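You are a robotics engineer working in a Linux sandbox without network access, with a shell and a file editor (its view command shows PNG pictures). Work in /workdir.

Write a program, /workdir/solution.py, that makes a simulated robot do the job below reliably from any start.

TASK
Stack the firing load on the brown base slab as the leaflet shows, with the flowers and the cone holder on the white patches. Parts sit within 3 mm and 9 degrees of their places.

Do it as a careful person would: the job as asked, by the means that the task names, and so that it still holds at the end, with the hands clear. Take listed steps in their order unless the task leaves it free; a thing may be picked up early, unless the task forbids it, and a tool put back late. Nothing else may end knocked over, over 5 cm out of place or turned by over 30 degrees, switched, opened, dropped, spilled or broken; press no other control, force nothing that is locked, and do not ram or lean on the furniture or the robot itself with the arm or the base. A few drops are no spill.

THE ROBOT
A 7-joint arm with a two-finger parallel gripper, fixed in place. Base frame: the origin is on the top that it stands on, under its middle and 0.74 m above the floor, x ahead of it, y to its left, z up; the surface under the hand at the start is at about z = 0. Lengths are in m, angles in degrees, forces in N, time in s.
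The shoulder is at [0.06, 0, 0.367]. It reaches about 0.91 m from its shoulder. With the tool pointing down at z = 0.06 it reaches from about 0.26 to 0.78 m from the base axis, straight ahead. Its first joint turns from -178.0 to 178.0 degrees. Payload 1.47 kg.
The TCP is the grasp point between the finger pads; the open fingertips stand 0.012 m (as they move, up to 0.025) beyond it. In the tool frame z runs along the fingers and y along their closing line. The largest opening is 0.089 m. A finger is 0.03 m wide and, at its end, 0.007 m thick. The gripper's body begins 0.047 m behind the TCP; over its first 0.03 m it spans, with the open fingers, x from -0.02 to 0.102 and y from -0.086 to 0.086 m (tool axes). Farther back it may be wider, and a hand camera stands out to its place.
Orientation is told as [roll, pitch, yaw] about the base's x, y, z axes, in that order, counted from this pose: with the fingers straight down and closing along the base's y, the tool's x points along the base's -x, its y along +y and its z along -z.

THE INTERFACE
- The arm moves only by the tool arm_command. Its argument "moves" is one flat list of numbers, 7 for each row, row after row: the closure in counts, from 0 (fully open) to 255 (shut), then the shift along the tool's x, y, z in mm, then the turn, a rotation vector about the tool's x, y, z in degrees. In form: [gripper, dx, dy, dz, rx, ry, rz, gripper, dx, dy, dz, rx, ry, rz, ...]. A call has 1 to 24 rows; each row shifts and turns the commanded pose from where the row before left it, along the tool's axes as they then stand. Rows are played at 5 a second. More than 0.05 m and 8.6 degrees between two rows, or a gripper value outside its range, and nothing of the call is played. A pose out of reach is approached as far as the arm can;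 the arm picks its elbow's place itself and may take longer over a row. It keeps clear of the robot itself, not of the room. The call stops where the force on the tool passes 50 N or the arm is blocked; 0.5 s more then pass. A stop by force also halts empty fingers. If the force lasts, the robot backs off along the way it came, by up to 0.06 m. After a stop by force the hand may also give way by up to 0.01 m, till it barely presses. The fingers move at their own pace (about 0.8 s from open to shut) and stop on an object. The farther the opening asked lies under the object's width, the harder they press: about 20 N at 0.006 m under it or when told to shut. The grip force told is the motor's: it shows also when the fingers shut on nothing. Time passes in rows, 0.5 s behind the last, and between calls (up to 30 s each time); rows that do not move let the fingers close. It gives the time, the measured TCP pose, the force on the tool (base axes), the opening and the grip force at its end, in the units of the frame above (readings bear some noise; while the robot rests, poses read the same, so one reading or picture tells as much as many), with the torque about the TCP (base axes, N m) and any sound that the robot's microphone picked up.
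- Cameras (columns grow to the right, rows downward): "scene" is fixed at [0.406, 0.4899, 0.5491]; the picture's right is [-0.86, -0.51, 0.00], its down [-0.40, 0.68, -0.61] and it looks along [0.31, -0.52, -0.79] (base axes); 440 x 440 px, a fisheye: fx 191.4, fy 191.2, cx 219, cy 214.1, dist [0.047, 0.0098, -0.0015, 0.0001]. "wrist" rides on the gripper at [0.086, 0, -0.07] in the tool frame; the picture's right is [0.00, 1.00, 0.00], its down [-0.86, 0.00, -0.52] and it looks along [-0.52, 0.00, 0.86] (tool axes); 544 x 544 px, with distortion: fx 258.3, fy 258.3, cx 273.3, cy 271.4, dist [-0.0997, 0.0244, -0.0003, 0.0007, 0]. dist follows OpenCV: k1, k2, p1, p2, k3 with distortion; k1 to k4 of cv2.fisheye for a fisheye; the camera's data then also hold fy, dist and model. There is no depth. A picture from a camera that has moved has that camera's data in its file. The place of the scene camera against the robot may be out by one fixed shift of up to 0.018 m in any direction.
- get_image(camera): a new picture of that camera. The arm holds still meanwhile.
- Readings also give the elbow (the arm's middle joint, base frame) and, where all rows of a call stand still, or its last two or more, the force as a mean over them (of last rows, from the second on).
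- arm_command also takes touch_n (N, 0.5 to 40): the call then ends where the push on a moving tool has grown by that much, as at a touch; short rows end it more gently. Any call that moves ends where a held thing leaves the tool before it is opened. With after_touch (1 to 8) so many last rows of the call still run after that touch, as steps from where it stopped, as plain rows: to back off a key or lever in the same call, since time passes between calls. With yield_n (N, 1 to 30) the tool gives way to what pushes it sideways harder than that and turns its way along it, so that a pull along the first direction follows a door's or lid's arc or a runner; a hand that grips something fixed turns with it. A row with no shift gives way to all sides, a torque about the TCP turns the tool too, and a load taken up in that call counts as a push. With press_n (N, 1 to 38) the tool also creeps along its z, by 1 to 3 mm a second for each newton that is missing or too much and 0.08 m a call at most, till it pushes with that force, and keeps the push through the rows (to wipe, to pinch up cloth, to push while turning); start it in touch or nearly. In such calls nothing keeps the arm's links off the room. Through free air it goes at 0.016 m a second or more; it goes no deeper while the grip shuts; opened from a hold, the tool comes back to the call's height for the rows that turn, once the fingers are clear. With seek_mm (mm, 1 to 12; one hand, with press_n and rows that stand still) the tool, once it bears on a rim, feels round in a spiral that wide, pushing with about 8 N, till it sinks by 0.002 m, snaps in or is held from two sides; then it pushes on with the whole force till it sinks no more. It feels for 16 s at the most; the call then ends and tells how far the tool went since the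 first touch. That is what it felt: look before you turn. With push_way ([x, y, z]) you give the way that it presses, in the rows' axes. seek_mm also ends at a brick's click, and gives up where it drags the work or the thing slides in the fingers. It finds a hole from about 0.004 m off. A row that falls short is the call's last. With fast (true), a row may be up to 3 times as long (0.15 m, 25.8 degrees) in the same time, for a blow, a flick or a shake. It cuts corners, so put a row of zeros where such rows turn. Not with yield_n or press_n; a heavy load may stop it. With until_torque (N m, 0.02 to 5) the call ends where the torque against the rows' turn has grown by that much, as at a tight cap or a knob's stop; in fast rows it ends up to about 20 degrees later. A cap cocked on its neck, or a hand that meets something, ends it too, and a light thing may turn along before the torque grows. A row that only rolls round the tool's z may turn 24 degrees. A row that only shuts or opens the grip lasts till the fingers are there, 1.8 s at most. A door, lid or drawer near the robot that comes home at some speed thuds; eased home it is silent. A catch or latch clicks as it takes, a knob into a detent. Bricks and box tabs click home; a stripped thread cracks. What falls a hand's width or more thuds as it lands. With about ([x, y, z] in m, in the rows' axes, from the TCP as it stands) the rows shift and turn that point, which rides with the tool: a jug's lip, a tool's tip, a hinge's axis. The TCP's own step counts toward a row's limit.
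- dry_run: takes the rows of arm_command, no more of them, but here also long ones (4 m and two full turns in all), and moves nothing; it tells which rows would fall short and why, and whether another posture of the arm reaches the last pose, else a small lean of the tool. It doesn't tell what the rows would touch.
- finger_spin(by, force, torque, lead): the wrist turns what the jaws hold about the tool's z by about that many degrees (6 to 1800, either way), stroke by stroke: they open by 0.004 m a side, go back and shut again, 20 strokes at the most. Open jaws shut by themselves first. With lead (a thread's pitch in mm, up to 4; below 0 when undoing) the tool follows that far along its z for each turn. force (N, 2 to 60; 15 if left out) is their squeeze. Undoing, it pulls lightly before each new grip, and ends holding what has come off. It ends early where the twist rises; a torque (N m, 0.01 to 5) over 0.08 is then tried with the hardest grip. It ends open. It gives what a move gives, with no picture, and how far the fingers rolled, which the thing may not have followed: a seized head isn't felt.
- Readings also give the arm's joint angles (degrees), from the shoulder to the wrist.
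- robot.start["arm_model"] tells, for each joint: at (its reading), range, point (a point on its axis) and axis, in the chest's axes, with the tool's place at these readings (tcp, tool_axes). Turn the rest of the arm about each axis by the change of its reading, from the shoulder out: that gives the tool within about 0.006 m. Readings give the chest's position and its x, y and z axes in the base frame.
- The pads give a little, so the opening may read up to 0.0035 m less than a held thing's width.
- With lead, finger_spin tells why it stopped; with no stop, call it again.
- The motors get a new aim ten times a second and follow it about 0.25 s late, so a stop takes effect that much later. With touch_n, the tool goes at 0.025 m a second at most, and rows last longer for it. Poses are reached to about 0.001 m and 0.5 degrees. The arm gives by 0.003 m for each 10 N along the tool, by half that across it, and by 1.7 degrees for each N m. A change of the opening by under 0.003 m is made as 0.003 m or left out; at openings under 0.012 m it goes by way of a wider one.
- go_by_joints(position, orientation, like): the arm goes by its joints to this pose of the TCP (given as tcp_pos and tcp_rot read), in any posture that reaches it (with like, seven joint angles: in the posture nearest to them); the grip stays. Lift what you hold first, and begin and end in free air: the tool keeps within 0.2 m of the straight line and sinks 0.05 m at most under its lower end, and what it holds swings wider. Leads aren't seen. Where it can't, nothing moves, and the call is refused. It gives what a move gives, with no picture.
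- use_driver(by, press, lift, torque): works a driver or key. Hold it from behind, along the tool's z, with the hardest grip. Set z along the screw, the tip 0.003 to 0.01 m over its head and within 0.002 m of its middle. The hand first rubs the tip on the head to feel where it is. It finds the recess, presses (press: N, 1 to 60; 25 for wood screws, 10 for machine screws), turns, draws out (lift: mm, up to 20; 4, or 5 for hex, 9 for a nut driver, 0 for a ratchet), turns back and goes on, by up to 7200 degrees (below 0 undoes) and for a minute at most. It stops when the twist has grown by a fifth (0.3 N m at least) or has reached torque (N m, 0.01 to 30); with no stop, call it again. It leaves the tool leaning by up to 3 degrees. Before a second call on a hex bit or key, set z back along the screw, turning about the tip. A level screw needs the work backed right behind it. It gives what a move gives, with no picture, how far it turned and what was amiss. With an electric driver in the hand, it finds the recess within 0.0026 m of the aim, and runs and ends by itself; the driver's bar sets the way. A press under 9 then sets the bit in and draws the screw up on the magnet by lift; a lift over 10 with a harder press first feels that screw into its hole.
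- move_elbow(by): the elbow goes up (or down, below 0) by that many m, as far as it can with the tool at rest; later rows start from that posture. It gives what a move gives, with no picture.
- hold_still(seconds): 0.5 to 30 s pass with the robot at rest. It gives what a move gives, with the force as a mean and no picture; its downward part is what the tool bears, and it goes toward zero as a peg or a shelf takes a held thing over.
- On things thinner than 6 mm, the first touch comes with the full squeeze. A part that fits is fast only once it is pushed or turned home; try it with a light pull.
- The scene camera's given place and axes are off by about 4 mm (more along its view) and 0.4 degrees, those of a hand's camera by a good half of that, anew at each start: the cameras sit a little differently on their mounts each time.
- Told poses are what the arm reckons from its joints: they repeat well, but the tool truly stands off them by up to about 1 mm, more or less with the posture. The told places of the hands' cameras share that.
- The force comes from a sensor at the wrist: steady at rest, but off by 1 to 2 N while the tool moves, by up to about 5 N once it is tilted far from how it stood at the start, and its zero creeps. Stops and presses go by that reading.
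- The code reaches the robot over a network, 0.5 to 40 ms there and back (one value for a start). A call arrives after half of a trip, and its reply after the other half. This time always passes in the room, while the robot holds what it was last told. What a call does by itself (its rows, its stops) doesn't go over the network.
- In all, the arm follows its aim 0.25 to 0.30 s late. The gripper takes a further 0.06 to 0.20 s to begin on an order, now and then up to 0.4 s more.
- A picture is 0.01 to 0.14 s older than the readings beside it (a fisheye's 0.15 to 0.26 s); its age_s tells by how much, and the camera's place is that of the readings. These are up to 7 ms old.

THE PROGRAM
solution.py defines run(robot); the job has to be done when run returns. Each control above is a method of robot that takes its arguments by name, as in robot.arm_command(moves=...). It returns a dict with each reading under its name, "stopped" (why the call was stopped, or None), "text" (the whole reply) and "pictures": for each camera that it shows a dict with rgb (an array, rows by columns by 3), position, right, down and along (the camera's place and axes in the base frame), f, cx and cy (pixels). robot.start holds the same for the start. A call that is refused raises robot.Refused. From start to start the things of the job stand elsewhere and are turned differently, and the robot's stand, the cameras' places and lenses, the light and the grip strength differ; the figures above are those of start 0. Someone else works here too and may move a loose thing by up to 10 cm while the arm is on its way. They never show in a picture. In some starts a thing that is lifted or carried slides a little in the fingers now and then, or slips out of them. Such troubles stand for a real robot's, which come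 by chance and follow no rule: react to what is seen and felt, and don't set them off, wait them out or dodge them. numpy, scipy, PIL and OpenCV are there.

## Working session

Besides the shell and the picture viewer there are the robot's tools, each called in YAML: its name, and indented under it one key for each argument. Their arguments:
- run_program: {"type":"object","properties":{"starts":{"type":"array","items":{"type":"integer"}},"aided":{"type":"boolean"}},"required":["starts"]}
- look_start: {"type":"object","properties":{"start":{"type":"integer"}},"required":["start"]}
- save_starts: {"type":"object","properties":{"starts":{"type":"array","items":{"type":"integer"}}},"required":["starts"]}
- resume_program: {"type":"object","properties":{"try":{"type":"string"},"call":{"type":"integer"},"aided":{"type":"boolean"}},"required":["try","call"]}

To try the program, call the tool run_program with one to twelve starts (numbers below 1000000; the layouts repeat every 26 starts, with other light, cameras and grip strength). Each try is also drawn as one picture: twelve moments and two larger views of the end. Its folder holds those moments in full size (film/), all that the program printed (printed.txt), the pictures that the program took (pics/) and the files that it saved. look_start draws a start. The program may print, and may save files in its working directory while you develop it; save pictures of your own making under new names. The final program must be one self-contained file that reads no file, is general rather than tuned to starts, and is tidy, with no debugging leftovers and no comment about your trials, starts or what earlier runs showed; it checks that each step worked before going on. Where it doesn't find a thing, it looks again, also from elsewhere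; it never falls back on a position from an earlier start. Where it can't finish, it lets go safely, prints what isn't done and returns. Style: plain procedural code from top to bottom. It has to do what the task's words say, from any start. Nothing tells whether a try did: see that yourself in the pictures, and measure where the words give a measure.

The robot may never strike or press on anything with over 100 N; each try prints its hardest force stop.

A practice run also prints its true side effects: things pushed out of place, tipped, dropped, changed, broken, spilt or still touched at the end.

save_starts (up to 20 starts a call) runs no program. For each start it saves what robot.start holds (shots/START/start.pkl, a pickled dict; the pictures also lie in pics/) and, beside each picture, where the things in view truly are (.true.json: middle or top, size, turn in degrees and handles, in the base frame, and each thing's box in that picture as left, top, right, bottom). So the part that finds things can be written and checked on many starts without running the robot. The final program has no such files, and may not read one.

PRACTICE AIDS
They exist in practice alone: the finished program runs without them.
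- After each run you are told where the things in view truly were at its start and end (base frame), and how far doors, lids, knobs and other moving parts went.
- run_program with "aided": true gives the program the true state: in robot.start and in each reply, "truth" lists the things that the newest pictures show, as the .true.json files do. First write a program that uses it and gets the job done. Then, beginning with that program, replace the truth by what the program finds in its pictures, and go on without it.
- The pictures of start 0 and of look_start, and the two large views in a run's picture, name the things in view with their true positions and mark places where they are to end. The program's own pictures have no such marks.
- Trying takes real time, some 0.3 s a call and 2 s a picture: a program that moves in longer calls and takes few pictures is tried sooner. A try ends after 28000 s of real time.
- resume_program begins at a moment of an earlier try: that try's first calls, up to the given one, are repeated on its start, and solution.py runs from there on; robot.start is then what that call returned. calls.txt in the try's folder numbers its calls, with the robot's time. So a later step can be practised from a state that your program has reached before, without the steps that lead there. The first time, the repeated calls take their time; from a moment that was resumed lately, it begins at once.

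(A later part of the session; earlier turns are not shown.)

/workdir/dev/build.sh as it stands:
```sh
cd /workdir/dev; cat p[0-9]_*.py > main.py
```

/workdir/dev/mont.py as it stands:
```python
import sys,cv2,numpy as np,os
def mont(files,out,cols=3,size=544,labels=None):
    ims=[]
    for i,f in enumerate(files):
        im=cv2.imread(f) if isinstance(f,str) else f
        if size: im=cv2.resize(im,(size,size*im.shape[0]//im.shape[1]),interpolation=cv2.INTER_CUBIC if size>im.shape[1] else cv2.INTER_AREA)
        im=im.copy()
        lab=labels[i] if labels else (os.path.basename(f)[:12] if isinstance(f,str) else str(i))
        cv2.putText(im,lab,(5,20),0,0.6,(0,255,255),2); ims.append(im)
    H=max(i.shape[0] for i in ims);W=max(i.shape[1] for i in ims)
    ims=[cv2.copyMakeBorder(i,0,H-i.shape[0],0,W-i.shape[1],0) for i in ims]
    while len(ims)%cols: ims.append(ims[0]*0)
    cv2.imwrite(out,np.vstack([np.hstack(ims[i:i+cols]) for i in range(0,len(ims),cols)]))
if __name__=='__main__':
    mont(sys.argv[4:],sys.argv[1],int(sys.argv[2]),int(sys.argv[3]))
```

```bash
cd /workdir/dev; cat p5*.py; cat wrap.py solution_wrapper.py tr.sh
```

```text
# ------------------------------------------------------------------ planning a transfer

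# Per kind or family, standing upright:
#   opening, width  the fingers' opening for the approach, and the least width in the grip
#   lows            the heights that the lowest finger corner may have, each with its price
#   band            the heights between which the pads hold
#   give            how far the thing may shift and turn in the fingers as they close
#   seat, leeway    how deep it goes into its seat, and how far off its place it may be left
GRIPS = {
    'flower': dict(opening=62, width=38, lows={2.5: 0, 11.5: 14}, band=(17, 27), give=(3, 3, 0, 0, 0, 0),
                   seat=0, leeway=1.2),
    'holder': dict(opening=36, width=26, lows={2.5: 0}, band=(2, 14), give=(0, 0, 3, 0, 0, 0),
                   seat=0, leeway=1.2),
    'cone': dict(opening=26, width=14, lows={14.5: 0}, band=(14, 26), give=(0, 0, 3, 0, 0, 0),
                 seat=SOCKET_DEPTH, leeway=3),
    'tall prop': dict(opening=38, width=25, lows={43: 0}, band=(43, 70), give=(0, 0, 3, 0, 0, 0),
                      seat=9, leeway=3),
    'short prop': dict(opening=38, width=25, lows={25: 0}, band=(25, 52), give=(0, 0, 3, 0, 0, 0),
                       seat=9, leeway=3),
    'board': dict(opening=35, width=24, lows={-4: 0, 1: 100}, band=(0, 9), give=(1, 0.5, 1, 0, 4, 1),
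                  seat=18, leeway=3),
}
BOARD_BAR = -2.75
PITCHES = np.arange(-66, 49, 6)


def grip_of(thing):
    return GRIPS.get(thing['kind']) or GRIPS[family(thing['kind'])]


def fingers_for(thing):
    return finger_points(grip_of(thing)['opening'], grip_of(thing)['width'])


def pinch(rotations, width, centre, band, low):
    """Tool poses with the lowest finger corner at low, and the pads' part within band of a point centred on it."""
    pad = carry(frame(rotation=rotations), grid(np.arange(-15, 16), [0], fingertip(width) - np.arange(37)))
    heights = low - pad[..., 2].min(-1)
    touching = (abs(pad[..., 2] + heights[..., None] - centre[2]) < band)[..., None] + 1e-9
    places = centre - (pad * touching).sum(-2) / touching.sum(-2)
    places[..., 2] = heights
    return frame(places, rotations)


def grasp_poses(thing):
    """Tool poses that grip a thing across its axis, by variant, yaw and pitch, and each variant's price."""
    grip, pose = grip_of(thing), thing['pose']
    centre, foot = carry(pose, [(0, BOARD_BAR * (thing['kind'] == 'board'), np.mean(grip['band'])), (0, 0, 10)])
    if not upright(thing):
        rotations = attitude(bearing(pose[:3, 2]) + np.array([[0], [180]]), PITCHES)
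        return np.array([pinch(rotations, grip['width'], at, 4, lowest(thing) + 1.5) for at in (centre, foot)]), [0, 25]
    yaws = np.arange(0, 360, 15 if is_round(thing) else 180)[:, None]
    variants = grid(list(grip['lows']), (0, -4, 4, -8, 8) if thing['kind'] == 'board' else [0])
    poses = np.array([pinch(attitude(heading(pose) + skew + yaws, PITCHES), grip['width'], centre,
                            np.ptp(grip['band']) / 2, pose[2, 3] + low) for low, skew in variants])
    if family(thing['kind']) == 'cone':  # between a flat side and the edge opposite, which is twice as far out
        poses[..., :3, 3] += poses[..., :3, 1] * (2.33 * np.cos(np.radians(yaws)))[..., None]
    return poses, [grip['lows'][low] + 3 * abs(skew) for low, skew in variants]


def lean_cost(poses):
    return (180 - tilt(poses)) / 3


def grasp_options(job, thing):
    """The tool's poses in a thing's frame in which it can be picked up, and their costs."""
    poses, prices = grasp_poses(thing)
    cost = awkwardness(poses, apart_from(job, thing), fingers_for(thing)) + lean_cost(poses)
    cost += np.reshape(prices, (-1, 1, 1))
    for failed in job['failed']:
        cost += 40 * np.exp(-np.linalg.norm(((poses - failed) * (100, 100, 100, 1))[..., :3, :], axis=(-2, -1)) / 30)
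    usable = np.isfinite(cost)
    if is_round(thing):
        usable &= (cost == cost.min((0, 1))) & (cost < cost.min() + 40)
    return np.linalg.inv(thing['pose']) @ poses[usable], cost[usable]


def best_transfer(job, thing, options, targets, prices=0):
    """The cheapest of the grasps and target poses as (cost, grasp, target)."""
    grasps, cost = options
    if not len(grasps):
        return np.inf, None, None
    poses = targets @ grasps[:, None]
    cost = cost[:, None] + prices + lean_cost(poses) + awkwardness(poses, apart_from(job, thing), fingers_for(thing))
    grasp, target = np.unravel_index(cost.argmin(), cost.shape)
    return cost.min(), grasps[grasp], targets[target]


def free_spots(job, thing):
    """The roomiest few spots on the mat within easy reach; for a board, the vacant rails."""
    if thing['kind'] == 'board':
        spots = carry(job['mat'], RAILS)
        return spots[height_at(height_map(apart_from(job, thing)), spots) == 12]
    room = cv2.distanceTransform((height_map(apart_from(job, thing)) == 12).astype(np.uint8), cv2.DIST_L2, 5) * CELL
    spots = carry(job['mat'], grid(np.arange(-400, 401, 10), np.arange(-150, 151, 10), [12]))
    merit = np.minimum(height_at(room, spots), 80) - abs(np.hypot(*(spots - LINKS[0])[:, :2].T) - 480) / 10
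    merit[height_at(room, spots) < np.abs(corners_of(thing['kind'])[:, :2]).max() + 15] = -np.inf
    chosen = []
    while len(chosen) < 5 and np.isfinite(merit.max()):
        chosen.append(spots[merit.argmax()])
        merit[np.linalg.norm(spots - chosen[-1], axis=1) < 60] = -np.inf
    return np.array(chosen).reshape(-1, 3)


def in_the_way(job, thing, targets):
    """The loose neighbour that makes a thing hard to move and is easier to pick up itself, if any."""
    def effort(without):
        rest = dict(job, things=[other for other in job['things'] if not any(other is gone for gone in without)])
        options = grasp_options(rest, thing)
        return min(best_transfer(rest, thing, options, targets)[:1] if upright(thing) else options[1], default=np.inf)

    near = [other for other in apart_from(job, thing) if is_loose(other) and other['kind'] != 'board'
            and distance(other['pose'], thing['pose']) < 220]
    now = min(effort([]), 1000)
    if now < 50 or effort(near) > now - 25:
        return None
    # Whose absence helps most counts first, then who hinders most when all the others are gone.
    merits = [-min(effort([other]), now) + min(effort([rest for rest in near if rest is not other]), now) / 2
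              - grasp_options(job, other)[1].min(initial=5000) for other in near]
    return near[np.argmax(merits)]


def plan_set_down(job, thing, options):
    """A grasp and a pose on the mat: upright if it can be, else lying so that it can be stood up next."""
    spots = free_spots(job, thing)
    require(len(spots), f"there is no free spot for the {thing['kind']}")
    yaws = heading(job['mat']) + np.arange(0, 360, 180 if thing['kind'] == 'board' else 30)
    turns = frame(spots[:, None], turn('z', yaws)).reshape(-1, 4, 4)
    cost, grasp, target = best_transfer(job, thing, options, turns)
    if cost < 120 or upright(thing):
        require(np.isfinite(cost), f"the {thing['kind']} cannot be set down")
        return grasp, target
    lying = turns @ resting(thing['kind'], thing['pose'][:3, :3])
    head_first = np.array([grasp_poses(dict(thing, pose=pose))[0][0, 0, 2] for pose in lying])
    prices = awkwardness(head_first, apart_from(job, thing), fingers_for(thing))
    cost, grasp, target = best_transfer(job, thing, options, lying, prices)
    require(np.isfinite(cost), f"the {thing['kind']} cannot be picked up")
    return grasp, target


# ------------------------------------------------------------------ picking and placing

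def pick(job, thing, grasp):
    grip = grip_of(thing)
    job['failed'].append(thing['pose'] @ grasp)
    set_opening(job, grip['opening'])
    travel(job, raised(thing['pose'] @ grasp, 65))
    require(confirm(job, thing, [snap(job)]), f"the {thing['kind']} is not where it was seen")
    goal = thing['pose'] @ grasp
    reach_for(job, raised(goal, 60))
    reach_for(job, goal, step=6, touch_n=5)
    shortfall = np.linalg.inv(goal) @ job['tool'][:, 3]
    if thing['kind'] == 'board':  # gripped askew, it turns to lie flat on the pads
        grasp = frame(rotation=turn('z', -wrapped(2 * heading(grasp)) / 2)) @ grasp
    set_opening(job, 0)
    require(grip['width'] - 5 < job['width'] < grip['opening'] - 6, f"the fingers missed the {thing['kind']}")
    job['failed'].pop()
    thing.update(grasp=grasp @ frame(shortfall[:3] * (1, 0, 1)), width=job['width'], sunk=0)
    job['held'] = thing
    reach_for(job, raised(job['aim'], 30) if upright(thing) else job['aim'] @ frame((0, 0, -30)), step=15)


def measure_grasp(job, view):
    """Find how the held thing sits in the fingers now: it may have shifted a little, or slid down and tipped."""
    thing = job['held']
    pivot = frame(carry(job['tool'], [(0, 0, 12)])[0], turn('z', heading(job['tool'])))
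    update(job, thing, job['tool'] @ np.linalg.inv(thing['grasp']))
    view = expectant(view, [other for other in job['things'] if rests_on(other, thing)])
    held, give = np.linalg.inv(pivot) @ thing['pose'], grip_of(thing)['give']
    slips = grid(np.arange(0, 25, 4), (0, -7, 7) if thing['kind'] == 'board' else [0])
    fits = [fit(dict(thing, pose=pivot @ frame((0, 0, -slide), turn('y', tip)) @ held), [view],
                np.maximum(give, (0, 0, 3 * (slide > 0), 0, 0, 0)), pivot, reaches=(3, 2, 1)) for slide, tip in slips]
    seen = max(fits, key=lambda seen: seen['support'] + 0.12 * (seen is fits[0]))
    if seen['support'] > 0.3 and seen['firm'] > 10:
        thing['grasp'] = np.linalg.inv(seen['pose']) @ job['tool']
        update(job, thing, seen['pose'])


def lower(job, goal, force):
    """Feel down toward a pose and past it; gives how far above it the hand was stopped."""
    require(glide(job, raised(goal, -28), step=3, touch_n=force), f"the {job['held']['kind']} found nothing to rest on")
    return job['tool'][2, 3] - goal[2, 3]


def seat(job, goal, depth):
    """Put the held thing down, depth into its seat; where it lands on the rim, try a little to each side."""
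    force = 8 if job['held']['kind'] == 'board' else 4
    sides = np.r_[[(0, 0, 0)], ring(1.5, 0, corners=4)[[2, 0, 1, 3]], ring(3, 0, corners=8)]
    for side in sides @ turn('z', heading(goal) + 90).T:
        aim = frame(side) @ goal
        reach_for(job, raised(aim, job['aim'][2, 3] - goal[2, 3]))
        gap = lower(job, aim, force)
        if 2.5 < gap < depth - 1:
            gap = lower(job, aim, force + 4)
        if gap < 0.6 * depth or not depth:
            return
        reach_for(job, raised(job['aim'], depth + 2), step=10)
    raise RuntimeError(f"the {job['held']['kind']} did not go into its seat")


def release(job, pose):
    """Leave the held thing in this pose and draw the hand up."""
    thing, job['held'] = job['held'], None
    update(job, thing, pose)
    set_opening(job, grip_of(thing)['opening'])
    reach_for(job, raised(job['aim'], 50), step=15)


def set_down(job, target):
    """Put the held thing on the mat."""
    thing = job['held']
    travel(job, raised(target @ thing['grasp'], 35))
    measure_grasp(job, snap(job))
    seat(job, target @ thing['grasp'], 0)
    release(job, target)
    thing['studied'] = False


def let_go(job):
    """Free the hand and raise it: what it holds goes on the mat, or else straight down till it touches."""
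    thing = job['held']
    try:
        if thing:
            set_down(job, plan_set_down(job, thing, (thing['grasp'][None], np.zeros(1)))[1])
    except (RuntimeError, job['robot'].Refused):
        if job['held']:
            job['held'] = None
            glide(job, raised(job['aim'], -job['aim'][2, 3]), step=5, touch_n=6)
    if job['grip'] == 255:
        set_opening(job, job['width'] + 14)
    glide(job, raised(job['aim'], max(280 - job['aim'][2, 3], 0)), step=25)


# ------------------------------------------------------------------ the job

# The leaflet's steps: what goes where on which base.
STEPS = ([('rose', 'slab', (55, 28, 18)), ('holder', 'slab', (0, -42, 18))]
         + [(f'{colour} cone', 'holder', (*socket, 4)) for colour, socket in zip(('green', 'white', 'blue'), SOCKETS)]
         + [('tall prop', 'slab', (*pin, 18)) for pin in PINS]
         + [('board', 'slab', (0, 0, 88)), ('dahlia', 'board', (-54, 18, 9)), ('peony', 'board', (54, 18, 9))]
         + [('short prop', 'board', (*pin, 9)) for pin in PINS]
         + [('board', 'board', (0, 0, 61))])
CHECKED_BEFORE = [step for before, step in zip(STEPS, STEPS[1:])
                  if family(step[0]) in ('holder', 'prop', 'board') and step[0] != before[0]]


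def base_of(job, step):
    bases = [thing for thing in job['things'] if thing['kind'] == step[1] and not is_loose(thing)]
    require(bases, f'no {step[1]} is to be seen')
    return bases[0]


def steps_left(job):
    return [step for step in STEPS if not any('base' in thing and thing['step'] == step for thing in job['things'])]


def ideal_pose(thing):
    return ideal_pose(thing['base']) @ frame(thing['step'][2]) if 'base' in thing else thing['pose']


def place_on(base, step):
    """A step's place on its base, drawn toward its ideal place as far as a seat's play allows."""
    place = base['pose'] @ frame(step[2])
    error = (ideal_pose(base) @ frame(step[2]) - place)[:3, 3]
    return frame(error * 0.7 / max(np.linalg.norm(error), 0.7)) @ place


def misplacement(thing):
    """How far a stacked thing is off its place on its base, counting its twist where that matters."""
    error = np.linalg.inv(thing['base']['pose'] @ frame(thing['step'][2])) @ thing['pose']
    twist = 0 if is_round(thing) else abs(wrapped(heading(error)))
    return np.linalg.norm(error[:3, 3]) + twist / 3


def props_on(job, base):
    return [thing for thing in job['things'] if family(thing['kind']) == 'prop' and thing.get('base') is base]


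def sits_well(job, thing, views):
    """Whether a stacked thing is in its place; the leeway grows with each try, and once props hem it in."""
    if family(thing['kind']) == 'prop' and not could_be_there(thing, views):
        return False
    leeway = grip_of(thing)['leeway'] + 0.2 * job['tries'].count(thing['step'])
    if props_on(job, thing['base']):
        leeway = max(leeway, 2.7)
    return confirm(job, thing, views) and misplacement(thing) < leeway


def check_level(job):
    """Look over the top level of the stack from two sides; what doesn't sit well counts as loose again."""
    boards = [thing for thing in job['things'] if thing['kind'] == 'board' and not is_loose(thing)]
    base = max(boards or [base_of(job, STEPS[0])], key=lambda thing: thing['pose'][2, 3])
    views = [look_at(job, middle(base), 250, facing(base) + turned, 5) for turned in (-80, 80)]
    confirm(job, base, views)
    level = [thing for thing in job['things'] if rests_on(thing, base)] or [base]
    for thing in sorted(level, key=lambda thing: thing['pose'][2, 3]):
        if not sits_well(job, thing, views):
            del thing['base']


def check_props(job, base):
    """With the board already in the hand, see from both ends of the mat that the props still stand to bear it."""
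    point = raised(base['pose'], 70)[:3, 3]
    views = [look_past_board(job, point, heading(job['mat']) + turned) for turned in (180, 0)]
    require(all(could_be_there(prop, views) for prop in props_on(job, base)), 'a prop no longer stands')


def put_in_place(job, thing, base, step, spin):
    """Carry the held thing to its place, seat it, and see whether it sits well."""
    depth = grip_of(thing)['seat']
    if thing['kind'] == 'board':
        check_props(job, base)
    travel(job, raised(place_on(base, step) @ spin @ thing['grasp'], depth + 30))
    view = snap(job)
    measure_grasp(job, view)
    require(thing['kind'] == 'board' or confirm(job, base, [view]), f"the {base['kind']} is not where it was seen")
    seat(job, place_on(base, step) @ spin @ thing['grasp'], depth)
    release(job, place_on(base, step) @ spin)
    thing.update(base=base, step=step, sunk=SOCKET_DEPTH * (base['kind'] == 'holder'))
    job['tries'].append(step)
    views = [snap(job)]
    if not (thing['kind'] == 'board' or confirm(job, base, views)) or not sits_well(job, thing, views):
        check_level(job)


def urgency(job, thing, cost):
    """What the growing stack would make harder to pick up goes first; else what costs least."""
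    fixed, grown = [other for other in job['things'] if not is_loose(other)], [base_of(job, STEPS[0])]
    for kind, base, place in STEPS[:-1]:
        grown.append(dict(kind=kind, pose=next(other for other in grown if other['kind'] == base)['pose'] @ frame(place)))
    now = grasp_options(dict(job, things=fixed), thing)[1].min(initial=1000)
    later = grasp_options(dict(job, things=fixed + grown), thing)[1].min(initial=1000 + 2 * now)
    return later - now - min(cost, 1000) / 100


def advance(job, step):
    """Bring a thing of the step's kind to its place, or first make it easier to pick up."""
    base = base_of(job, step)
    loose = [thing for thing in job['things'] if thing['kind'] == step[0] and is_loose(thing)]
    require(loose, f'no {step[0]} is to be seen')
    loose = [thing for thing in loose if thing.get('step') == step] or loose
    spins = frame(rotation=turn('z', np.arange(0, 360, 15 if family(step[0]) in ROUND else 360)))
    targets = place_on(base, step) @ spins
    plans = [(thing, *best_transfer(job, thing, grasp_options(job, thing), targets)) for thing in loose if upright(thing)]
    if len(plans) > 1:
        plans.sort(key=lambda plan: urgency(job, *plan[:2]), reverse=True)
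    thing, cost, grasp, target = plans[0] if plans else (loose[0], np.inf, None, None)
    neighbour = in_the_way(job, thing, targets)
    if neighbour:
        thing, cost = neighbour, np.inf
    if not thing.get('studied') and (thing['kind'] in FLOWERS or not upright(thing)):
        study(job, thing)
    elif np.isfinite(cost):
        pick(job, thing, grasp)
        put_in_place(job, thing, base, step, np.linalg.inv(targets[0]) @ target)
    else:
        grasp, target = plan_set_down(job, thing, grasp_options(job, thing))
        pick(job, thing, grasp)
        set_down(job, target)


def take_stock(job):
    """Find out where everything is, at the start and after a setback."""
    if job['grey'] is None:
        find_workplace(job)
    if any('base' in thing for thing in job['things']):
        check_level(job)
    survey(job)
    require(job['mount'].any(), 'no slab is to be seen')


def stack(job):
    """Work through the steps; each level is checked before props hem it in and before a board covers it."""
    for _ in range(3 * len(STEPS)):
        if steps_left(job) and steps_left(job)[0] in CHECKED_BEFORE:
            check_level(job)
        if not steps_left(job):
            return
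        advance(job, steps_left(job)[0])


def run(robot):
    job = dict(robot=robot, held=None, grip=0, grey=None, mount=np.zeros(6), failed=[], tries=[], things=[])
    note(job, robot.start, np.eye(4))
    for _ in range(10):
        try:
            take_stock(job)
            stack(job)
            break
        except (RuntimeError, robot.Refused) as trouble:
            print('Setback:', trouble)
            let_go(job)
    let_go(job)
    for kind, base, _ in steps_left(job):
        print(f'Not done: the {kind} is not in its place on the {base}.')
import sys,time,pickle,traceback,os,importlib.util
import numpy as np
spec=importlib.util.spec_from_file_location('main',os.environ.get('MAIN','/workdir/dev/main.py')); m=importlib.util.module_from_spec(spec); spec.loader.exec_module(m)
np.set_printoptions(precision=1,suppress=True,linewidth=200)
LOG=dict(fits=[],n=0,calls=0,truth={},time={},err=[]); J={}; STOP=[None]; LIMIT=[1000]
class Done(BaseException): pass
class Proxy:
    def __init__(s,r): s.r=r; s.start=r.start; s.Refused=r.Refused
    def __getattr__(s,k):
        def f(**kw):
            LOG['calls']+=1; t=time.time()
            if LOG['calls']>LIMIT[0] or os.path.exists('/workdir/dev/HALT'): raise Done
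            try: out=getattr(s.r,k)(**kw)
            except s.r.Refused as e: say('REFUSED',k,e,np.array(kw.get('like',0))); raise
            LOG['time'][k]=LOG['time'].get(k,0)+time.time()-t
            if k=='get_image': LOG['n']+=1; LOG['truth'][LOG['n']]=out.get('truth')
            else:
                J['clock']=out['clock']; J['last']=(k,(out['stopped'] or '')[:60],out['tcp_pos'],out['ft_force'],out['width']); J['force']=out['ft_force']
                if out['stopped'] and 'as much as was asked' not in out['stopped']: say('STOP',k,out['stopped'][:200])
                elif 'out of reach' in out['text']: say('OUT OF REACH',out['text'][-160:])
                if 'thud' in out['text'] or 'sound' in out['text'].lower(): say('SOUND',[l for l in out['text'].split('\n') if 'thud' in l or 'sound' in l.lower()][0][-150:])
            return out
        return f
def say(*a):
    s=' '.join(str(x) for x in a); open('trace.txt','a').write(f"[{LOG['calls']} p{LOG['n']} {J.get('clock',0):.0f}s] {s}\n")
def wrap(name,before=None,after=None):
    f=getattr(m,name)
    def g(*a,**k):
        b=before(*a,**k) if before else None
        r=f(*a,**k)
        if after: after(r,b,*a,**k)
        return r
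    setattr(m,name,g)
def short(t): return t['kind'].replace(' cone','').replace(' prop','')
def snapped(v,b,job): v['n']=LOG['n']; J['job']=job; LOG.setdefault('width',{})[LOG['n']]=job['width']; LOG.update(mount=job['mount'],grey=job['grey'],mat=job.get('mat'))
wrap('snap',after=snapped)
def keep(tag,t,views): LOG['fits'].append((tag,{k:t[k] for k in ('kind','pose','sunk','support') if k in t},[v['n'] for v in views]))
def refitted(r,b,job,thing,views,*a,**k):
    if len(views)>3: return
    keep('refit',r,views); say(' ',short(thing),f"s{r['support']:.2f}"+(f"/{r['in_sight']:.0f}" if r['in_sight']<40 else ''),(m.middle(r)-m.middle(thing))[:2])
wrap('refit',after=refitted)
def measured(r,g,job,view):
    t=job['held']; a=job['tool']@np.linalg.inv(g); b=job['tool']@np.linalg.inv(t['grasp']); R=m.turn('z',m.heading(job['tool']))
    f=m.fit(dict(t,pose=b),[m.expectant(view,[])],np.full(6,1e-3),reaches=(1,)); keep('hand',f,[view])
    ry=(m.Rotation.from_matrix(b[:3,:3]@a[:3,:3].T).as_rotvec(degrees=True)@R)[1]
    say(' hand',f"s{f['support']:.2f}",(b[:3,3]-a[:3,3])@R,f'ry{ry:.1f}' if abs(ry)>.05 else '')
wrap('measure_grasp',before=lambda job,view:job['held']['grasp'],after=measured)
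wrap('lower',after=lambda r,b,job,goal,force:say(f' gap {r:.1f}',(job['tool']-goal)[:2,3],'' if job['stopped'] else 'NO TOUCH'))
wrap('note',after=lambda r,b,job,reading,goal:LOG['err'].append((LOG['calls'],bool(job['stopped']),(job['tool']-goal)[:3,3],job['tool'][:3,3])))
def picking(job,t,g):
    T=t['pose']@g; say('PICK',short(t),m.middle(t).round().astype(int),f"y{m.heading(T):.0f} p{-np.degrees(np.arcsin(T[2,0])):.0f}",'' if m.upright(t) else 'lying')
wrap('pick',before=picking,after=lambda r,b,job,t,g:say(f" w{job['width']:.1f}"))
def placed(r,b,job,t,base,step,spin):
    if 'base' not in t: say(' AGAIN')
    else: say(' off',(np.linalg.inv(m.ideal_pose(t))@t['pose'])[:2,3])
    if STOP[0] and STOP[0](job): raise Done
wrap('put_in_place',after=placed)
wrap('require',before=lambda c,t:None if c else say('  REQ',J.get('last')))
wrap('check_level',before=lambda job:say('CHECK'))
wrap('set_down',before=lambda job,T:say(' SET DOWN',T[:3,3],f'tilt {m.tilt(T):.0f}'))
wrap('survey',after=lambda r,b,job:say('survey',', '.join(f"{t['kind']}{'' if m.upright(t) else ' L'} {t['support']:.2f}" for t in job['things'] if m.is_loose(t) and (t.get('support',1)<0.6 or not m.upright(t))),len(job['things'])))
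wrap('study',after=lambda r,b,job,t:say('study',t['kind'],f"s{t['support']:.2f} tilt {m.tilt(t['pose']):.0f}"))
wrap('measure_mount',after=lambda r,b,job,*a:say('mount',np.round(job['mount'],2).tolist()))
m.print=lambda *a:(say('##',*a),print(*a))
def run(robot):
    t0=time.time()
    try: m.run(Proxy(robot))
    except Done: pass
    except Exception: say(traceback.format_exc()); print(traceback.format_exc()[-600:])
    job=J['job']; LOG['things']=[{k:t[k] for k in ('kind','pose','step') if k in t} for t in job['things']]
    pickle.dump(LOG,open('log.pkl','wb')); print('calls',LOG['calls'],'pics',LOG['n'],f'{time.time()-t0:.0f}s',{k:round(v) for k,v in LOG['time'].items()})
def peeked(r,b,prop,views,length=32):
    if length==32:
        P=m.carry(prop['pose'],m.grid([0],[0],m.corners_of(prop['kind'])[:,2].max()-np.arange(6,32,4))); lab=np.array([m.lookup(v['labels'],m.project(v,P)) for v in views])
        if not r or not (lab==m.LABEL['clay']).any(): say(' THERE?',r,lab.tolist())
wrap('could_be_there',after=peeked)
wrap('check_props',before=lambda job,base:say(' peek'))
import copy
def keep_state(job,step): LOG.setdefault('states',{})[LOG['calls']]=copy.deepcopy({k:v for k,v in job.items() if k!='robot'})
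wrap('advance',before=keep_state)
def resume(robot,state,first=None):
    """Go on from a kept state instead of the first take_stock."""
    take=m.take_stock
    def once(job):
        m.take_stock=take; keep={k:job[k] for k in ('robot','tool','aim','width','joints','stopped')}; job.update(state); job.update(keep); J['job']=job
        if first: first(job)
    m.take_stock=once; run(robot)
import sys; sys.path.insert(0,'/workdir/dev'); import wrap; from wrap import run
# compact trace; with V=1 everything, else only what stands out
for d in "$@"; do for r in /workdir/runs/$d*; do echo "== $r"; python3 /workdir/dev/trace.py $r; tail -1 $r/printed.txt | cut -c1-60; done; done
```

```bash
cd /workdir/dev; cat ed.py; cat trace.py; cat score.py; ls ../runs; sh tr.sh 026 | tail -60
```

```text
class F:
    def __init__(s,n): s.n='/workdir/dev/'+n; s.s=open(s.n).read()
    def sub(s,a,b):
        assert s.s.count(a)==1,(s.s.count(a),a); s.s=s.s.replace(a,b); return s
    def cut(s,a,b,new):
        i=s.s.index(a); j=s.s.index(b,i+1) if b else len(s.s); s.s=s.s[:i]+new+s.s[j:]; return s
    def __enter__(s): return s
    def __exit__(s,t,*a):
        if t is None:
            open(s.n,'w').write(s.s); import os; os.system('sh /workdir/dev/build.sh')
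import sys,re,os
V=os.environ.get('V'); rows=[]
for l in open(sys.argv[1]+'/trace.txt'):
    k=re.match(r'\[(\d+) (p\d+) \d+s\] (.*)',l)
    if not k: rows.append(['','',l.rstrip()]); continue
    t=re.sub(r' +\]',']',re.sub(r'\[ +','[',re.sub(' +',' ',k[3].strip())))
    if k[3].startswith(' '): rows[-1].append(t)
    else: rows.append([k[1],k[2],t])
def nums(t): return [abs(float(x)) for x in re.findall(r'-?\d+\.\d*',t[t.index('['):])] if '[' in t else [0]
def odd(t):
    if t=='peek' or re.match(r'w\d',t): return False
    if t.startswith('gap'): return abs(float(t.split()[1]))>2.5 or 'NO' in t
    if t.startswith('off'): return sum(x*x for x in nums(t))**.5>1.5
    if t.startswith('hand'): return max(nums(t))>2.9
    k=re.search(r' s(\d\.\d\d)',t)
    if k: return float(k[1])<0.38 or max(nums(t))>2
    return True
out=[]
for c,p,h,*rest in rows:
    o=[t for t in rest if V or odd(t)]
    if h.startswith('PICK'):
        pitch=abs(int(re.search(r' p(-?\d+)',h)[1]))
        if o or pitch>30: out.append(f'\n{c} {p} '+h[5:]+'; '+'; '.join(o)+'\n')
        else: out.append(h.split()[1][:2])
    elif h.startswith('CHECK'): out.append(f'\n{c} {p} CHECK '+'; '.join(o)+'\n' if o else 'C')
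    elif h.startswith('study') and not V and float(re.search(r' s(\d\.\d\d)',h)[1])>0.5 and h.endswith('tilt 0'): pass
    else: out.append(f'\n{c} {p} '+h.replace('; the commanded pose is now the measured one','')+' '+'; '.join(o)+'\n')
print(re.sub(r' *\n[\n ]*','\n',' '.join(out)).strip())
from runlog import *
import os
def score(d):
    L=pickle.load(open(d+'/log.pkl','rb')); T=[L['truth'][n] for n in sorted(L['truth']) if L['truth'][n]]
    if not T: return
    S=[[t for t in x if 'slab' in t['name']] for x in T]; S=[s[0] for s in S if s][-1]
    est=[t for t in L['things'] if t['kind']=='slab'][0]['pose']
    yaw=m.heading(est) if abs(m.wrapped(m.heading(est)-S['yaw']))<0.6 else S['yaw']
    bases={'slab':m.frame((*np.array(S['centre'][:2])*1000,12),m.turn('z',yaw))}; out=[]
    for kind,base,at in m.STEPS:
        p=bases[base]@m.frame(at); bases.setdefault(kind,p); c=m.middle(dict(kind=kind,pose=p)) if 'cone' not in kind else m.carry(p,[(0,2.33,29.1)])[0]
        e=None
        for x in T[::-1]:
            cand=[t for t in x if kindof(t['name'])==kind and np.linalg.norm(np.array(t['centre'])*1000-c)<25]
            if cand: t=cand[0]; e=np.array(t['centre'])*1000-c; break
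        if e is None: out.append(kind[:2]+' ??'); continue
        tw=0 if m.family(kind) in m.ROUND else abs(m.wrapped(t['yaw']-yaw))
        out.append(f"{kind[:2]} {np.linalg.norm(e[:2]):.1f}"+(f"z{e[2]:.0f}" if abs(e[2])>1.5 else '')+(f"y{tw:.0f}" if tw>1.5 else '')+(f"t{t['tilt']}" if t.get('tilt',0)>1 else ''))
    print(os.path.basename(d),' '.join(out))
for a in sys.argv[1:]:
    for d in sorted(glob.glob(f'/workdir/runs/{a}*')): score(d)
003_start1
004_start0
005_start0
005_start10
006_start0
007_start0
008_start0
009_start0
010_start1
010_start2
010_start3
011_start0
011_start11
011_start14
011_start17
011_start20
011_start22
011_start25
011_start4
011_start5
011_start6
011_start8
011_start9
012_start0
013_start0
014_start0
014_start9
015_start0
016_start2
016_start8
017_start2
017_start8
018_start14
018_start25
018_start3
018_start8
019_start11
019_start12
019_start22
019_start25
020_start1
020_start23
020_start4
020_start9
021_start23
022_start23
023_start0
023_start17
023_start20
023_start5
023_start6
023_start7
024_start23
025_start23
026_start23
== /workdir/runs/026_start23
calls 310 pics 79 803s {'go_by_joints': 217, 'hold_still': 8Traceback (most recent call last):
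  File "/workdir/dev/trace.py", line 7, in <module>
    if k[3].startswith(' '): rows[-1].append(t)
                             ~~~~^^^^
IndexError: list index out of range
```

```bash
cd /workdir/runs; grep -h "survey" 01[7-9]*/trace.txt 02*/trace.txt | cut -c1-170; cat 026*/trace.txt | cut -c1-150 | head -150
```

```text
[28 p9 33s] survey short prop L 0.60, peony 0.49 19
[82 p23 118s] survey short prop L 0.75, peony 0.46 19
[515 p100 692s] survey  19
[28 p9 35s] survey tall prop 0.55, tall prop 0.55, blue cone 0.52, tall prop 0.50, peony 0.47, rose 0.45 19
[425 p81 581s] survey  19
[463 p92 630s] survey  19
[501 p103 680s] survey  19
[539 p114 731s] survey  19
[577 p125 782s] survey  19
[615 p136 834s] survey  19
[653 p147 886s] survey  19
[691 p158 935s] survey  19
[729 p169 988s] survey  19
[28 p9 36s] survey short prop 0.58, peony 0.55, tall prop 0.51 19
[334 p65 444s] survey peony 0.34 19
[28 p9 32s] survey board 0.59, board 0.57, short prop 0.59, dahlia 0.58, holder 0.50, rose 0.43, tall prop L 0.47, tall prop 0.36, peony L 0.43 19
[124 p30 167s] survey tall prop L 0.72, short prop 0.53 19
[324 p67 434s] survey short prop 0.58, tall prop L 0.67 19
[363 p78 493s] survey short prop 0.56, tall prop L 0.66 19
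[402 p89 548s] survey tall prop L 0.66, short prop 0.56 19
[441 p100 604s] survey short prop 0.57, tall prop L 0.65 19
[704 p149 961s] survey short prop L 0.83 19
[28 p9 32s] survey peony L 0.74, white cone 0.58 19
[28 p9 31s] survey white cone 0.58, short prop 0.58, blue cone 0.54, rose 0.54, short prop 0.51, tall prop 0.50, short prop 0.49, tall prop 0.48, peony 0.43, tall prop 0.
[28 p9 33s] survey dahlia 0.51 19
[28 p9 33s] survey  19
[28 p9 34s] survey short prop L 0.64 19
[28 p9 34s] survey board 0.56, board 0.55, holder 0.51, tall prop 0.48, dahlia 0.47, rose 0.45, peony L 0.44, tall prop L 0.42 19
[271 p55 379s] survey tall prop L 0.75 19
[28 p9 33s] survey  19
[28 p9 34s] survey  19
[522 p105 785s] survey  18
[604 p127 899s] survey  16
[663 p145 983s] survey  16
[721 p163 1068s] survey  16
[808 p187 1198s] survey  16
[891 p210 1321s] survey  16
[978 p233 1449s] survey short prop L 0.90 16
[46 p15 66s] survey board 0.34, board 0.33, short prop 0.44, tall prop 0.44, short prop 0.42, holder 0.38, peony 0.37, rose 0.35, blue cone 0.35, tall prop 0.33, green co
[299 p66 422s] survey short prop L 0.71, dahlia 0.47 19
[28 p9 32s] survey peony L 0.57 19
[43 p13 57s] survey  19
[43 p13 54s] survey short prop L 0.87 19
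[43 p13 53s] survey  19
[43 p13 55s] survey short prop L 0.66 19
[347 p68 474s] survey short prop L 0.70 19
[43 p13 55s] survey  19
[44 p13 58s] survey  19
[43 p11 754s] survey short prop 0.31 19
[68 p19 787s] survey short prop 0.33 19
[93 p27 822s] survey short prop 0.31 19
[118 p35 854s] survey short prop 0.30 19
[143 p43 887s] survey short prop 0.31 19
[168 p51 919s] survey short prop 0.32 19
[193 p59 952s] survey short prop L 0.76 19
[0 p0 0s]  peek
[6 p2 704s]  THERE? False [[1, 1, 1, 1, 1, 1, 1], [3, 3, 3, 3, 3, 3, 3]]
[6 p2 704s]   REQ ('hold_still', '', [0.4614, 0.0463, 0.3652], [0.2, 0.1, -3.8], 0.0248)
[6 p2 704s] ## Setback: a prop no longer stands
[6 p2 704s]  SET DOWN [ 746.1 -287.1   24. ] tilt 0
[10 p3 710s]  hand s1.00 [-2.1 -0.2 -5.1] ry8.0
[12 p3 713s] OUT OF REACH w a turn about the tool's z of: [150.0, -200.0]
chest position: [0.0001, -0.0001, 0.3669]
chest axes: [[1.0, 0.0, -0.0001], [0.0, 1.0, 0.0], [0.0001, 0.0, 1.0]]
[13 p3 715s]   REQ ('hold_still', '', [0.7448, -0.2834, 0.0608], [0.1, -0.1, -4.0], 0.024)
[16 p3 720s] OUT OF REACH ts allow a turn about the tool's z of: [150.0, -200.0]
chest position: [0.0001, -0.0001, 0.3669]
chest axes: [[1.0, 0.0, 0.0], [0.0, 1.0, 0.0], [0.0, 0.0, 1.0]]
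[17 p3 722s] CHECK
[17 p3 722s] ## Setback: there is no clear way for the arm
[18 p3 724s] OUT OF REACH ts allow a turn about the tool's z of: [150.0, -200.0]
chest position: [0.0001, -0.0001, 0.3669]
chest axes: [[1.0, 0.0, 0.0], [0.0, 1.0, 0.0], [0.0, 0.0, 1.0]]
[19 p3 726s] CHECK
[25 p5 735s]   board s0.85 [ 0.6 -0. ]
[25 p5 735s]   dahlia s0.76/35 [0.3 1.1]
[25 p5 735s]   peony s1.00/39 [-0.7 -0.3]
[25 p5 735s]   short s0.72 [0.2 0.1]
[25 p5 735s]   short s0.80 [ 0.  -0.3]
[25 p5 735s]  THERE? False [[1, 1, 1, 1, 1, 1, 1], [1, 1, 1, 1, 1, 1, 1]]
[43 p11 754s] survey short prop 0.31 19
[43 p11 754s]   REQ ('hold_still', '', [0.3202, 0.0776, 0.2999], [0.0, 0.1, -0.5], 0.0376)
[43 p11 754s] ## Setback: the short prop cannot be set down
[44 p11 758s] CHECK
[50 p13 768s]   board s0.89 [0.  0.1]
[50 p13 768s]   dahlia s0.76/35 [-0.1  0. ]
[50 p13 768s]   peony s1.00/39 [ 0.1 -0.1]
[50 p13 768s]   short s0.64 [ 0.1 -0. ]
[50 p13 768s]   short s0.82 [-0. -0.]
[68 p19 787s] survey short prop 0.33 19
[68 p19 787s]   REQ ('hold_still', '', [0.3194, 0.0779, 0.2998], [0.1, 0.1, -0.6], 0.0376)
[68 p19 787s] ## Setback: the short prop cannot be set down
[69 p19 790s] CHECK
[75 p21 800s]   board s0.89 [-0.  0.]
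[75 p21 800s]   dahlia s0.78/35 [0.2 0. ]
[75 p21 800s]   peony s1.00 [-0.1 -0. ]
[75 p21 800s]   short s0.76 [-0.   0.2]
[75 p21 800s]   short s0.76 [ 0. -0.]
[93 p27 822s] survey short prop 0.31 19
[93 p27 822s]   REQ ('hold_still', '', [0.32, 0.0783, 0.3], [0.1, 0.1, -0.6], 0.0376)
[93 p27 822s] ## Setback: the short prop cannot be set down
[94 p27 825s] CHECK
[100 p29 835s]   board s0.94 [-0. -0.]
[100 p29 835s]   dahlia s0.79/35 [-0.  0.]
[100 p29 835s]   peony s0.98 [ 0.  -0.2]
[100 p29 835s]   short s0.69 [-0.1 -0.1]
[100 p29 835s]   short s0.83 [ 0.  -0.2]
[118 p35 854s] survey short prop 0.30 19
[118 p35 854s]   REQ ('hold_still', '', [0.3194, 0.0775, 0.3001], [0.0, 0.2, -0.5], 0.0376)
[118 p35 854s] ## Setback: the short prop cannot be set down
[119 p35 858s] CHECK
[125 p37 867s]   board s0.89 [-0.   0.1]
[125 p37 867s]   dahlia s0.77/35 [-0.1 -0. ]
[125 p37 867s]   peony s1.00/39 [-0.1  0.1]
[125 p37 867s]   short s0.64 [-0. -0.]
[125 p37 867s]   short s0.80 [-0.   0.2]
[143 p43 887s] survey short prop 0.31 19
[143 p43 887s]   REQ ('hold_still', '', [0.3194, 0.0783, 0.2998], [0.2, 0.1, -0.5], 0.0376)
[143 p43 887s] ## Setback: the short prop cannot be set down
[144 p43 890s] CHECK
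[150 p45 900s]   board s0.90 [ 0.1 -0.1]
[150 p45 900s]   dahlia s0.77/35 [-0. -0.]
[150 p45 900s]   peony s1.00/39 [0.1 0.2]
[150 p45 900s]   short s0.69 [-0.  -0.2]
[150 p45 900s]   short s0.81 [0.1 0.1]
[168 p51 919s] survey short prop 0.32 19
[168 p51 919s]   REQ ('hold_still', '', [0.3199, 0.0774, 0.2998], [0.4, 0.5, -0.7], 0.0376)
[168 p51 919s] ## Setback: the short prop cannot be set down
[169 p51 923s] CHECK
[175 p53 932s]   board s0.88 [-0.1  0. ]
[175 p53 932s]   dahlia s0.78/35 [ 0.1 -0.1]
[175 p53 932s]   peony s1.00/39 [-0.1 -0. ]
[175 p53 932s]   short s0.66 [0.1 0.1]
[175 p53 932s]   short s0.76 [-0.1 -0. ]
[193 p59 952s] survey short prop L 0.76 19
[202 p62 994s] study short prop s0.75 tilt 90
[202 p62 994s] PICK short [652 -51 122] y-149 p0 lying
[206 p63 1028s]   short s0.74 [0.3 0.2]
[210 p63 1034s]  w24.4
[210 p63 1034s]  SET DOWN [568.1 -33.4  24.7] tilt 90
[215 p64 1040s]  hand s0.56 [ 0.  -0.   1.8] 
[217 p64 1045s]  gap 1.6 [0.5 0.4] 
[234 p67 1066s] study short prop s0.84 tilt 90
[234 p67 1066s] PICK short [540 -14  25] y-224 p-54 lying
[240 p68 1077s]   short s0.84 [-0.4  0.8]
[244 p68 1083s]  w24.4
[244 p68 1083s]  SET DOWN [543.   -9.4  12. ] tilt 0
[246 p68 1084s] REFUSED go_by_joints it found no way there; nothing moved [  9.1  39.4  -0.   86.9 -18.5  85.8 -25.6]
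[251 p69 1092s]  hand s0.66 [ 0.  0. -0.] 
[253 p69 1097s]  gap 0.6 [0.2 0.5] 
[255 p69 1099s] PICK short [543  -9  47] y-45 p0 
[261 p70 1108s]   short s0.87 [-0.2  0. ]
[265 p70 1115s]  w24.8
[270 p71 1120s]  hand s0.70 [0.  0.  1.5] 
[270 p71 1120s]   board s0.91 [ 0.  -0.3]
[272 p71 1124s]  gap 1.8 [0.6 0.2] 
[276 p72 1128s]   board s0.93 [0.1 0.1]
[276 p72 1128s]   short s0.74 [ 0.9 -1. ]
[276 p72 1128s]  off [-0.2  1.3]
[276 p72 1128s] CHECK
[283 p74 1140s]   board s0.89 [-0.1  0.1]
[283 p74 1140s]   dahlia s0.77/35 [0. 0.]
[283 p74 1140s]   peony s1.00/39 [0.1 0. ]
[283 p74 1140s]   short s0.66 [-0.   0.2]
[283 p74 1140s]   short s0.80 [ 0.1 -0. ]
[283 p74 1140s]   short s0.74 [-0.1  0.7]
[283 p74 1140s] PICK board [ 744 -287   28] y-225 p-12 
[288 p75 1147s]   board s1.00 [-0.3  0.4]
[292 p75 1154s]  w25.2
[292 p75 1154s]  peek
[302 p78 1165s]  hand s0.96 [-0.5  0.1 -1.3] ry2.0
[304 p78 1171s]  gap 0.1 [ 0.4 -0. ] 
[308 p79 1175s]   board s0.99 [ 0.6 -0.1]
[308 p79 1175s]  off [-0.3  0.5]
```

```bash
cd /workdir/runs; grep -h "ry" 019*/trace.txt 020*/trace.txt 023*/trace.txt | grep hand | cut -c1-100
```

```text
[248 p46 344s]  hand s1.00 [ 0.1 -0.3 -0.2] ry-0.2
[411 p74 575s]  hand s0.94 [-0.5 -0.2 -1.6] ry-0.1
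[246 p46 334s]  hand s0.99 [ 0.2 -0.3 -0.1] ry-0.1
[402 p75 561s]  hand s0.99 [ 0.2  0.3 -0.7] ry-0.3
[582 p108 812s]  hand s0.99 [ 0.1  0.6 -0.5] ry-0.2
[308 p57 452s]  hand s0.98 [ 1.4 -0.4 -0.4] ry-0.1
[475 p85 691s]  hand s1.00 [ 0.4  0.1 -0.6] ry-0.1
[255 p48 381s]  hand s1.00 [ 0.7 -0.1 -0.2] ry-0.2
[339 p73 484s]  hand s0.99 [-0.1 -0.1 -5.1] ry-1.0
[568 p111 782s]  hand s0.99 [-0.2  0.2 -0.5] ry-0.2
[449 p80 640s]  hand s0.99 [-0.1  0.1 -0.1] ry-0.1
[283 p53 416s]  hand s1.00 [ 0.4 -0.1 -1.2] ry-0.2
[255 p48 347s]  hand s0.99 [-0.1 -0.4  1.1] ry-0.1
[426 p78 606s]  hand s0.99 [-0.9  0.2  0.9] ry0.1
[303 p55 445s]  hand s0.99 [-0.4  0.   1.1] ry-0.1
[487 p88 712s]  hand s0.99 [ 0.1 -0.1 -0.3] ry-0.3
[470 p85 689s]  hand s0.98 [-0.3 -0.1 -0.5] ry-0.1
```

```bash
cd /workdir/dev; cat pics.py; python pics.py 026_start23 3 420 1 2 3 76 77 78; head -20 ../runs/026*/calls.txt | cut -c1-200; grep -n "" ../runs/026*/calls.txt | tail -22 | cut -c1-220
```

```text
from runlog import *
from mont import mont
L=open_run(sys.argv[1]); ns=[int(a) for a in sys.argv[4:]]
mont([L['files'][n-1] for n in ns],'/tmp/o.png',int(sys.argv[2]),int(sys.argv[3]),[str(n) for n in ns])
1 1.4 s arm_command
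2 5.3 s go_by_joints
3 6.4 s hold_still
4 6.4 s get_image
5 8.2 s go_by_joints
6 9.3 s hold_still
7 9.3 s get_image
8 11.9 s go_by_joints
9 13.0 s hold_still
10 13.0 s get_image
11 17.1 s go_by_joints
12 18.2 s hold_still
13 18.2 s get_image
14 20.8 s go_by_joints
15 21.8 s hold_still
16 21.9 s get_image
17 24.6 s go_by_joints
18 25.6 s hold_still
19 25.7 s get_image
20 27.4 s go_by_joints
749:749 1148.0 s arm_command
750:750 1151.0 s arm_command
751:751 1152.0 s arm_command
752:752 1154.0 s arm_command
753:753 1155.3 s arm_command
754:754 1156.9 s go_by_joints
755:755 1157.9 s hold_still
756:756 1158.0 s get_image
757:757 1160.3 s go_by_joints
758:758 1161.4 s hold_still
759:759 1161.4 s get_image
760:760 1164.0 s go_by_joints
761:761 1165.0 s hold_still
762:762 1165.1 s get_image
763:763 1166.1 s arm_command
764:764 1170.7 s arm_command
765:765 1172.7 s arm_command
766:766 1174.2 s arm_command
767:767 1175.3 s hold_still
768:768 1175.3 s get_image
769:769 1176.4 s arm_command
770:770 1178.0 s hold_still
```

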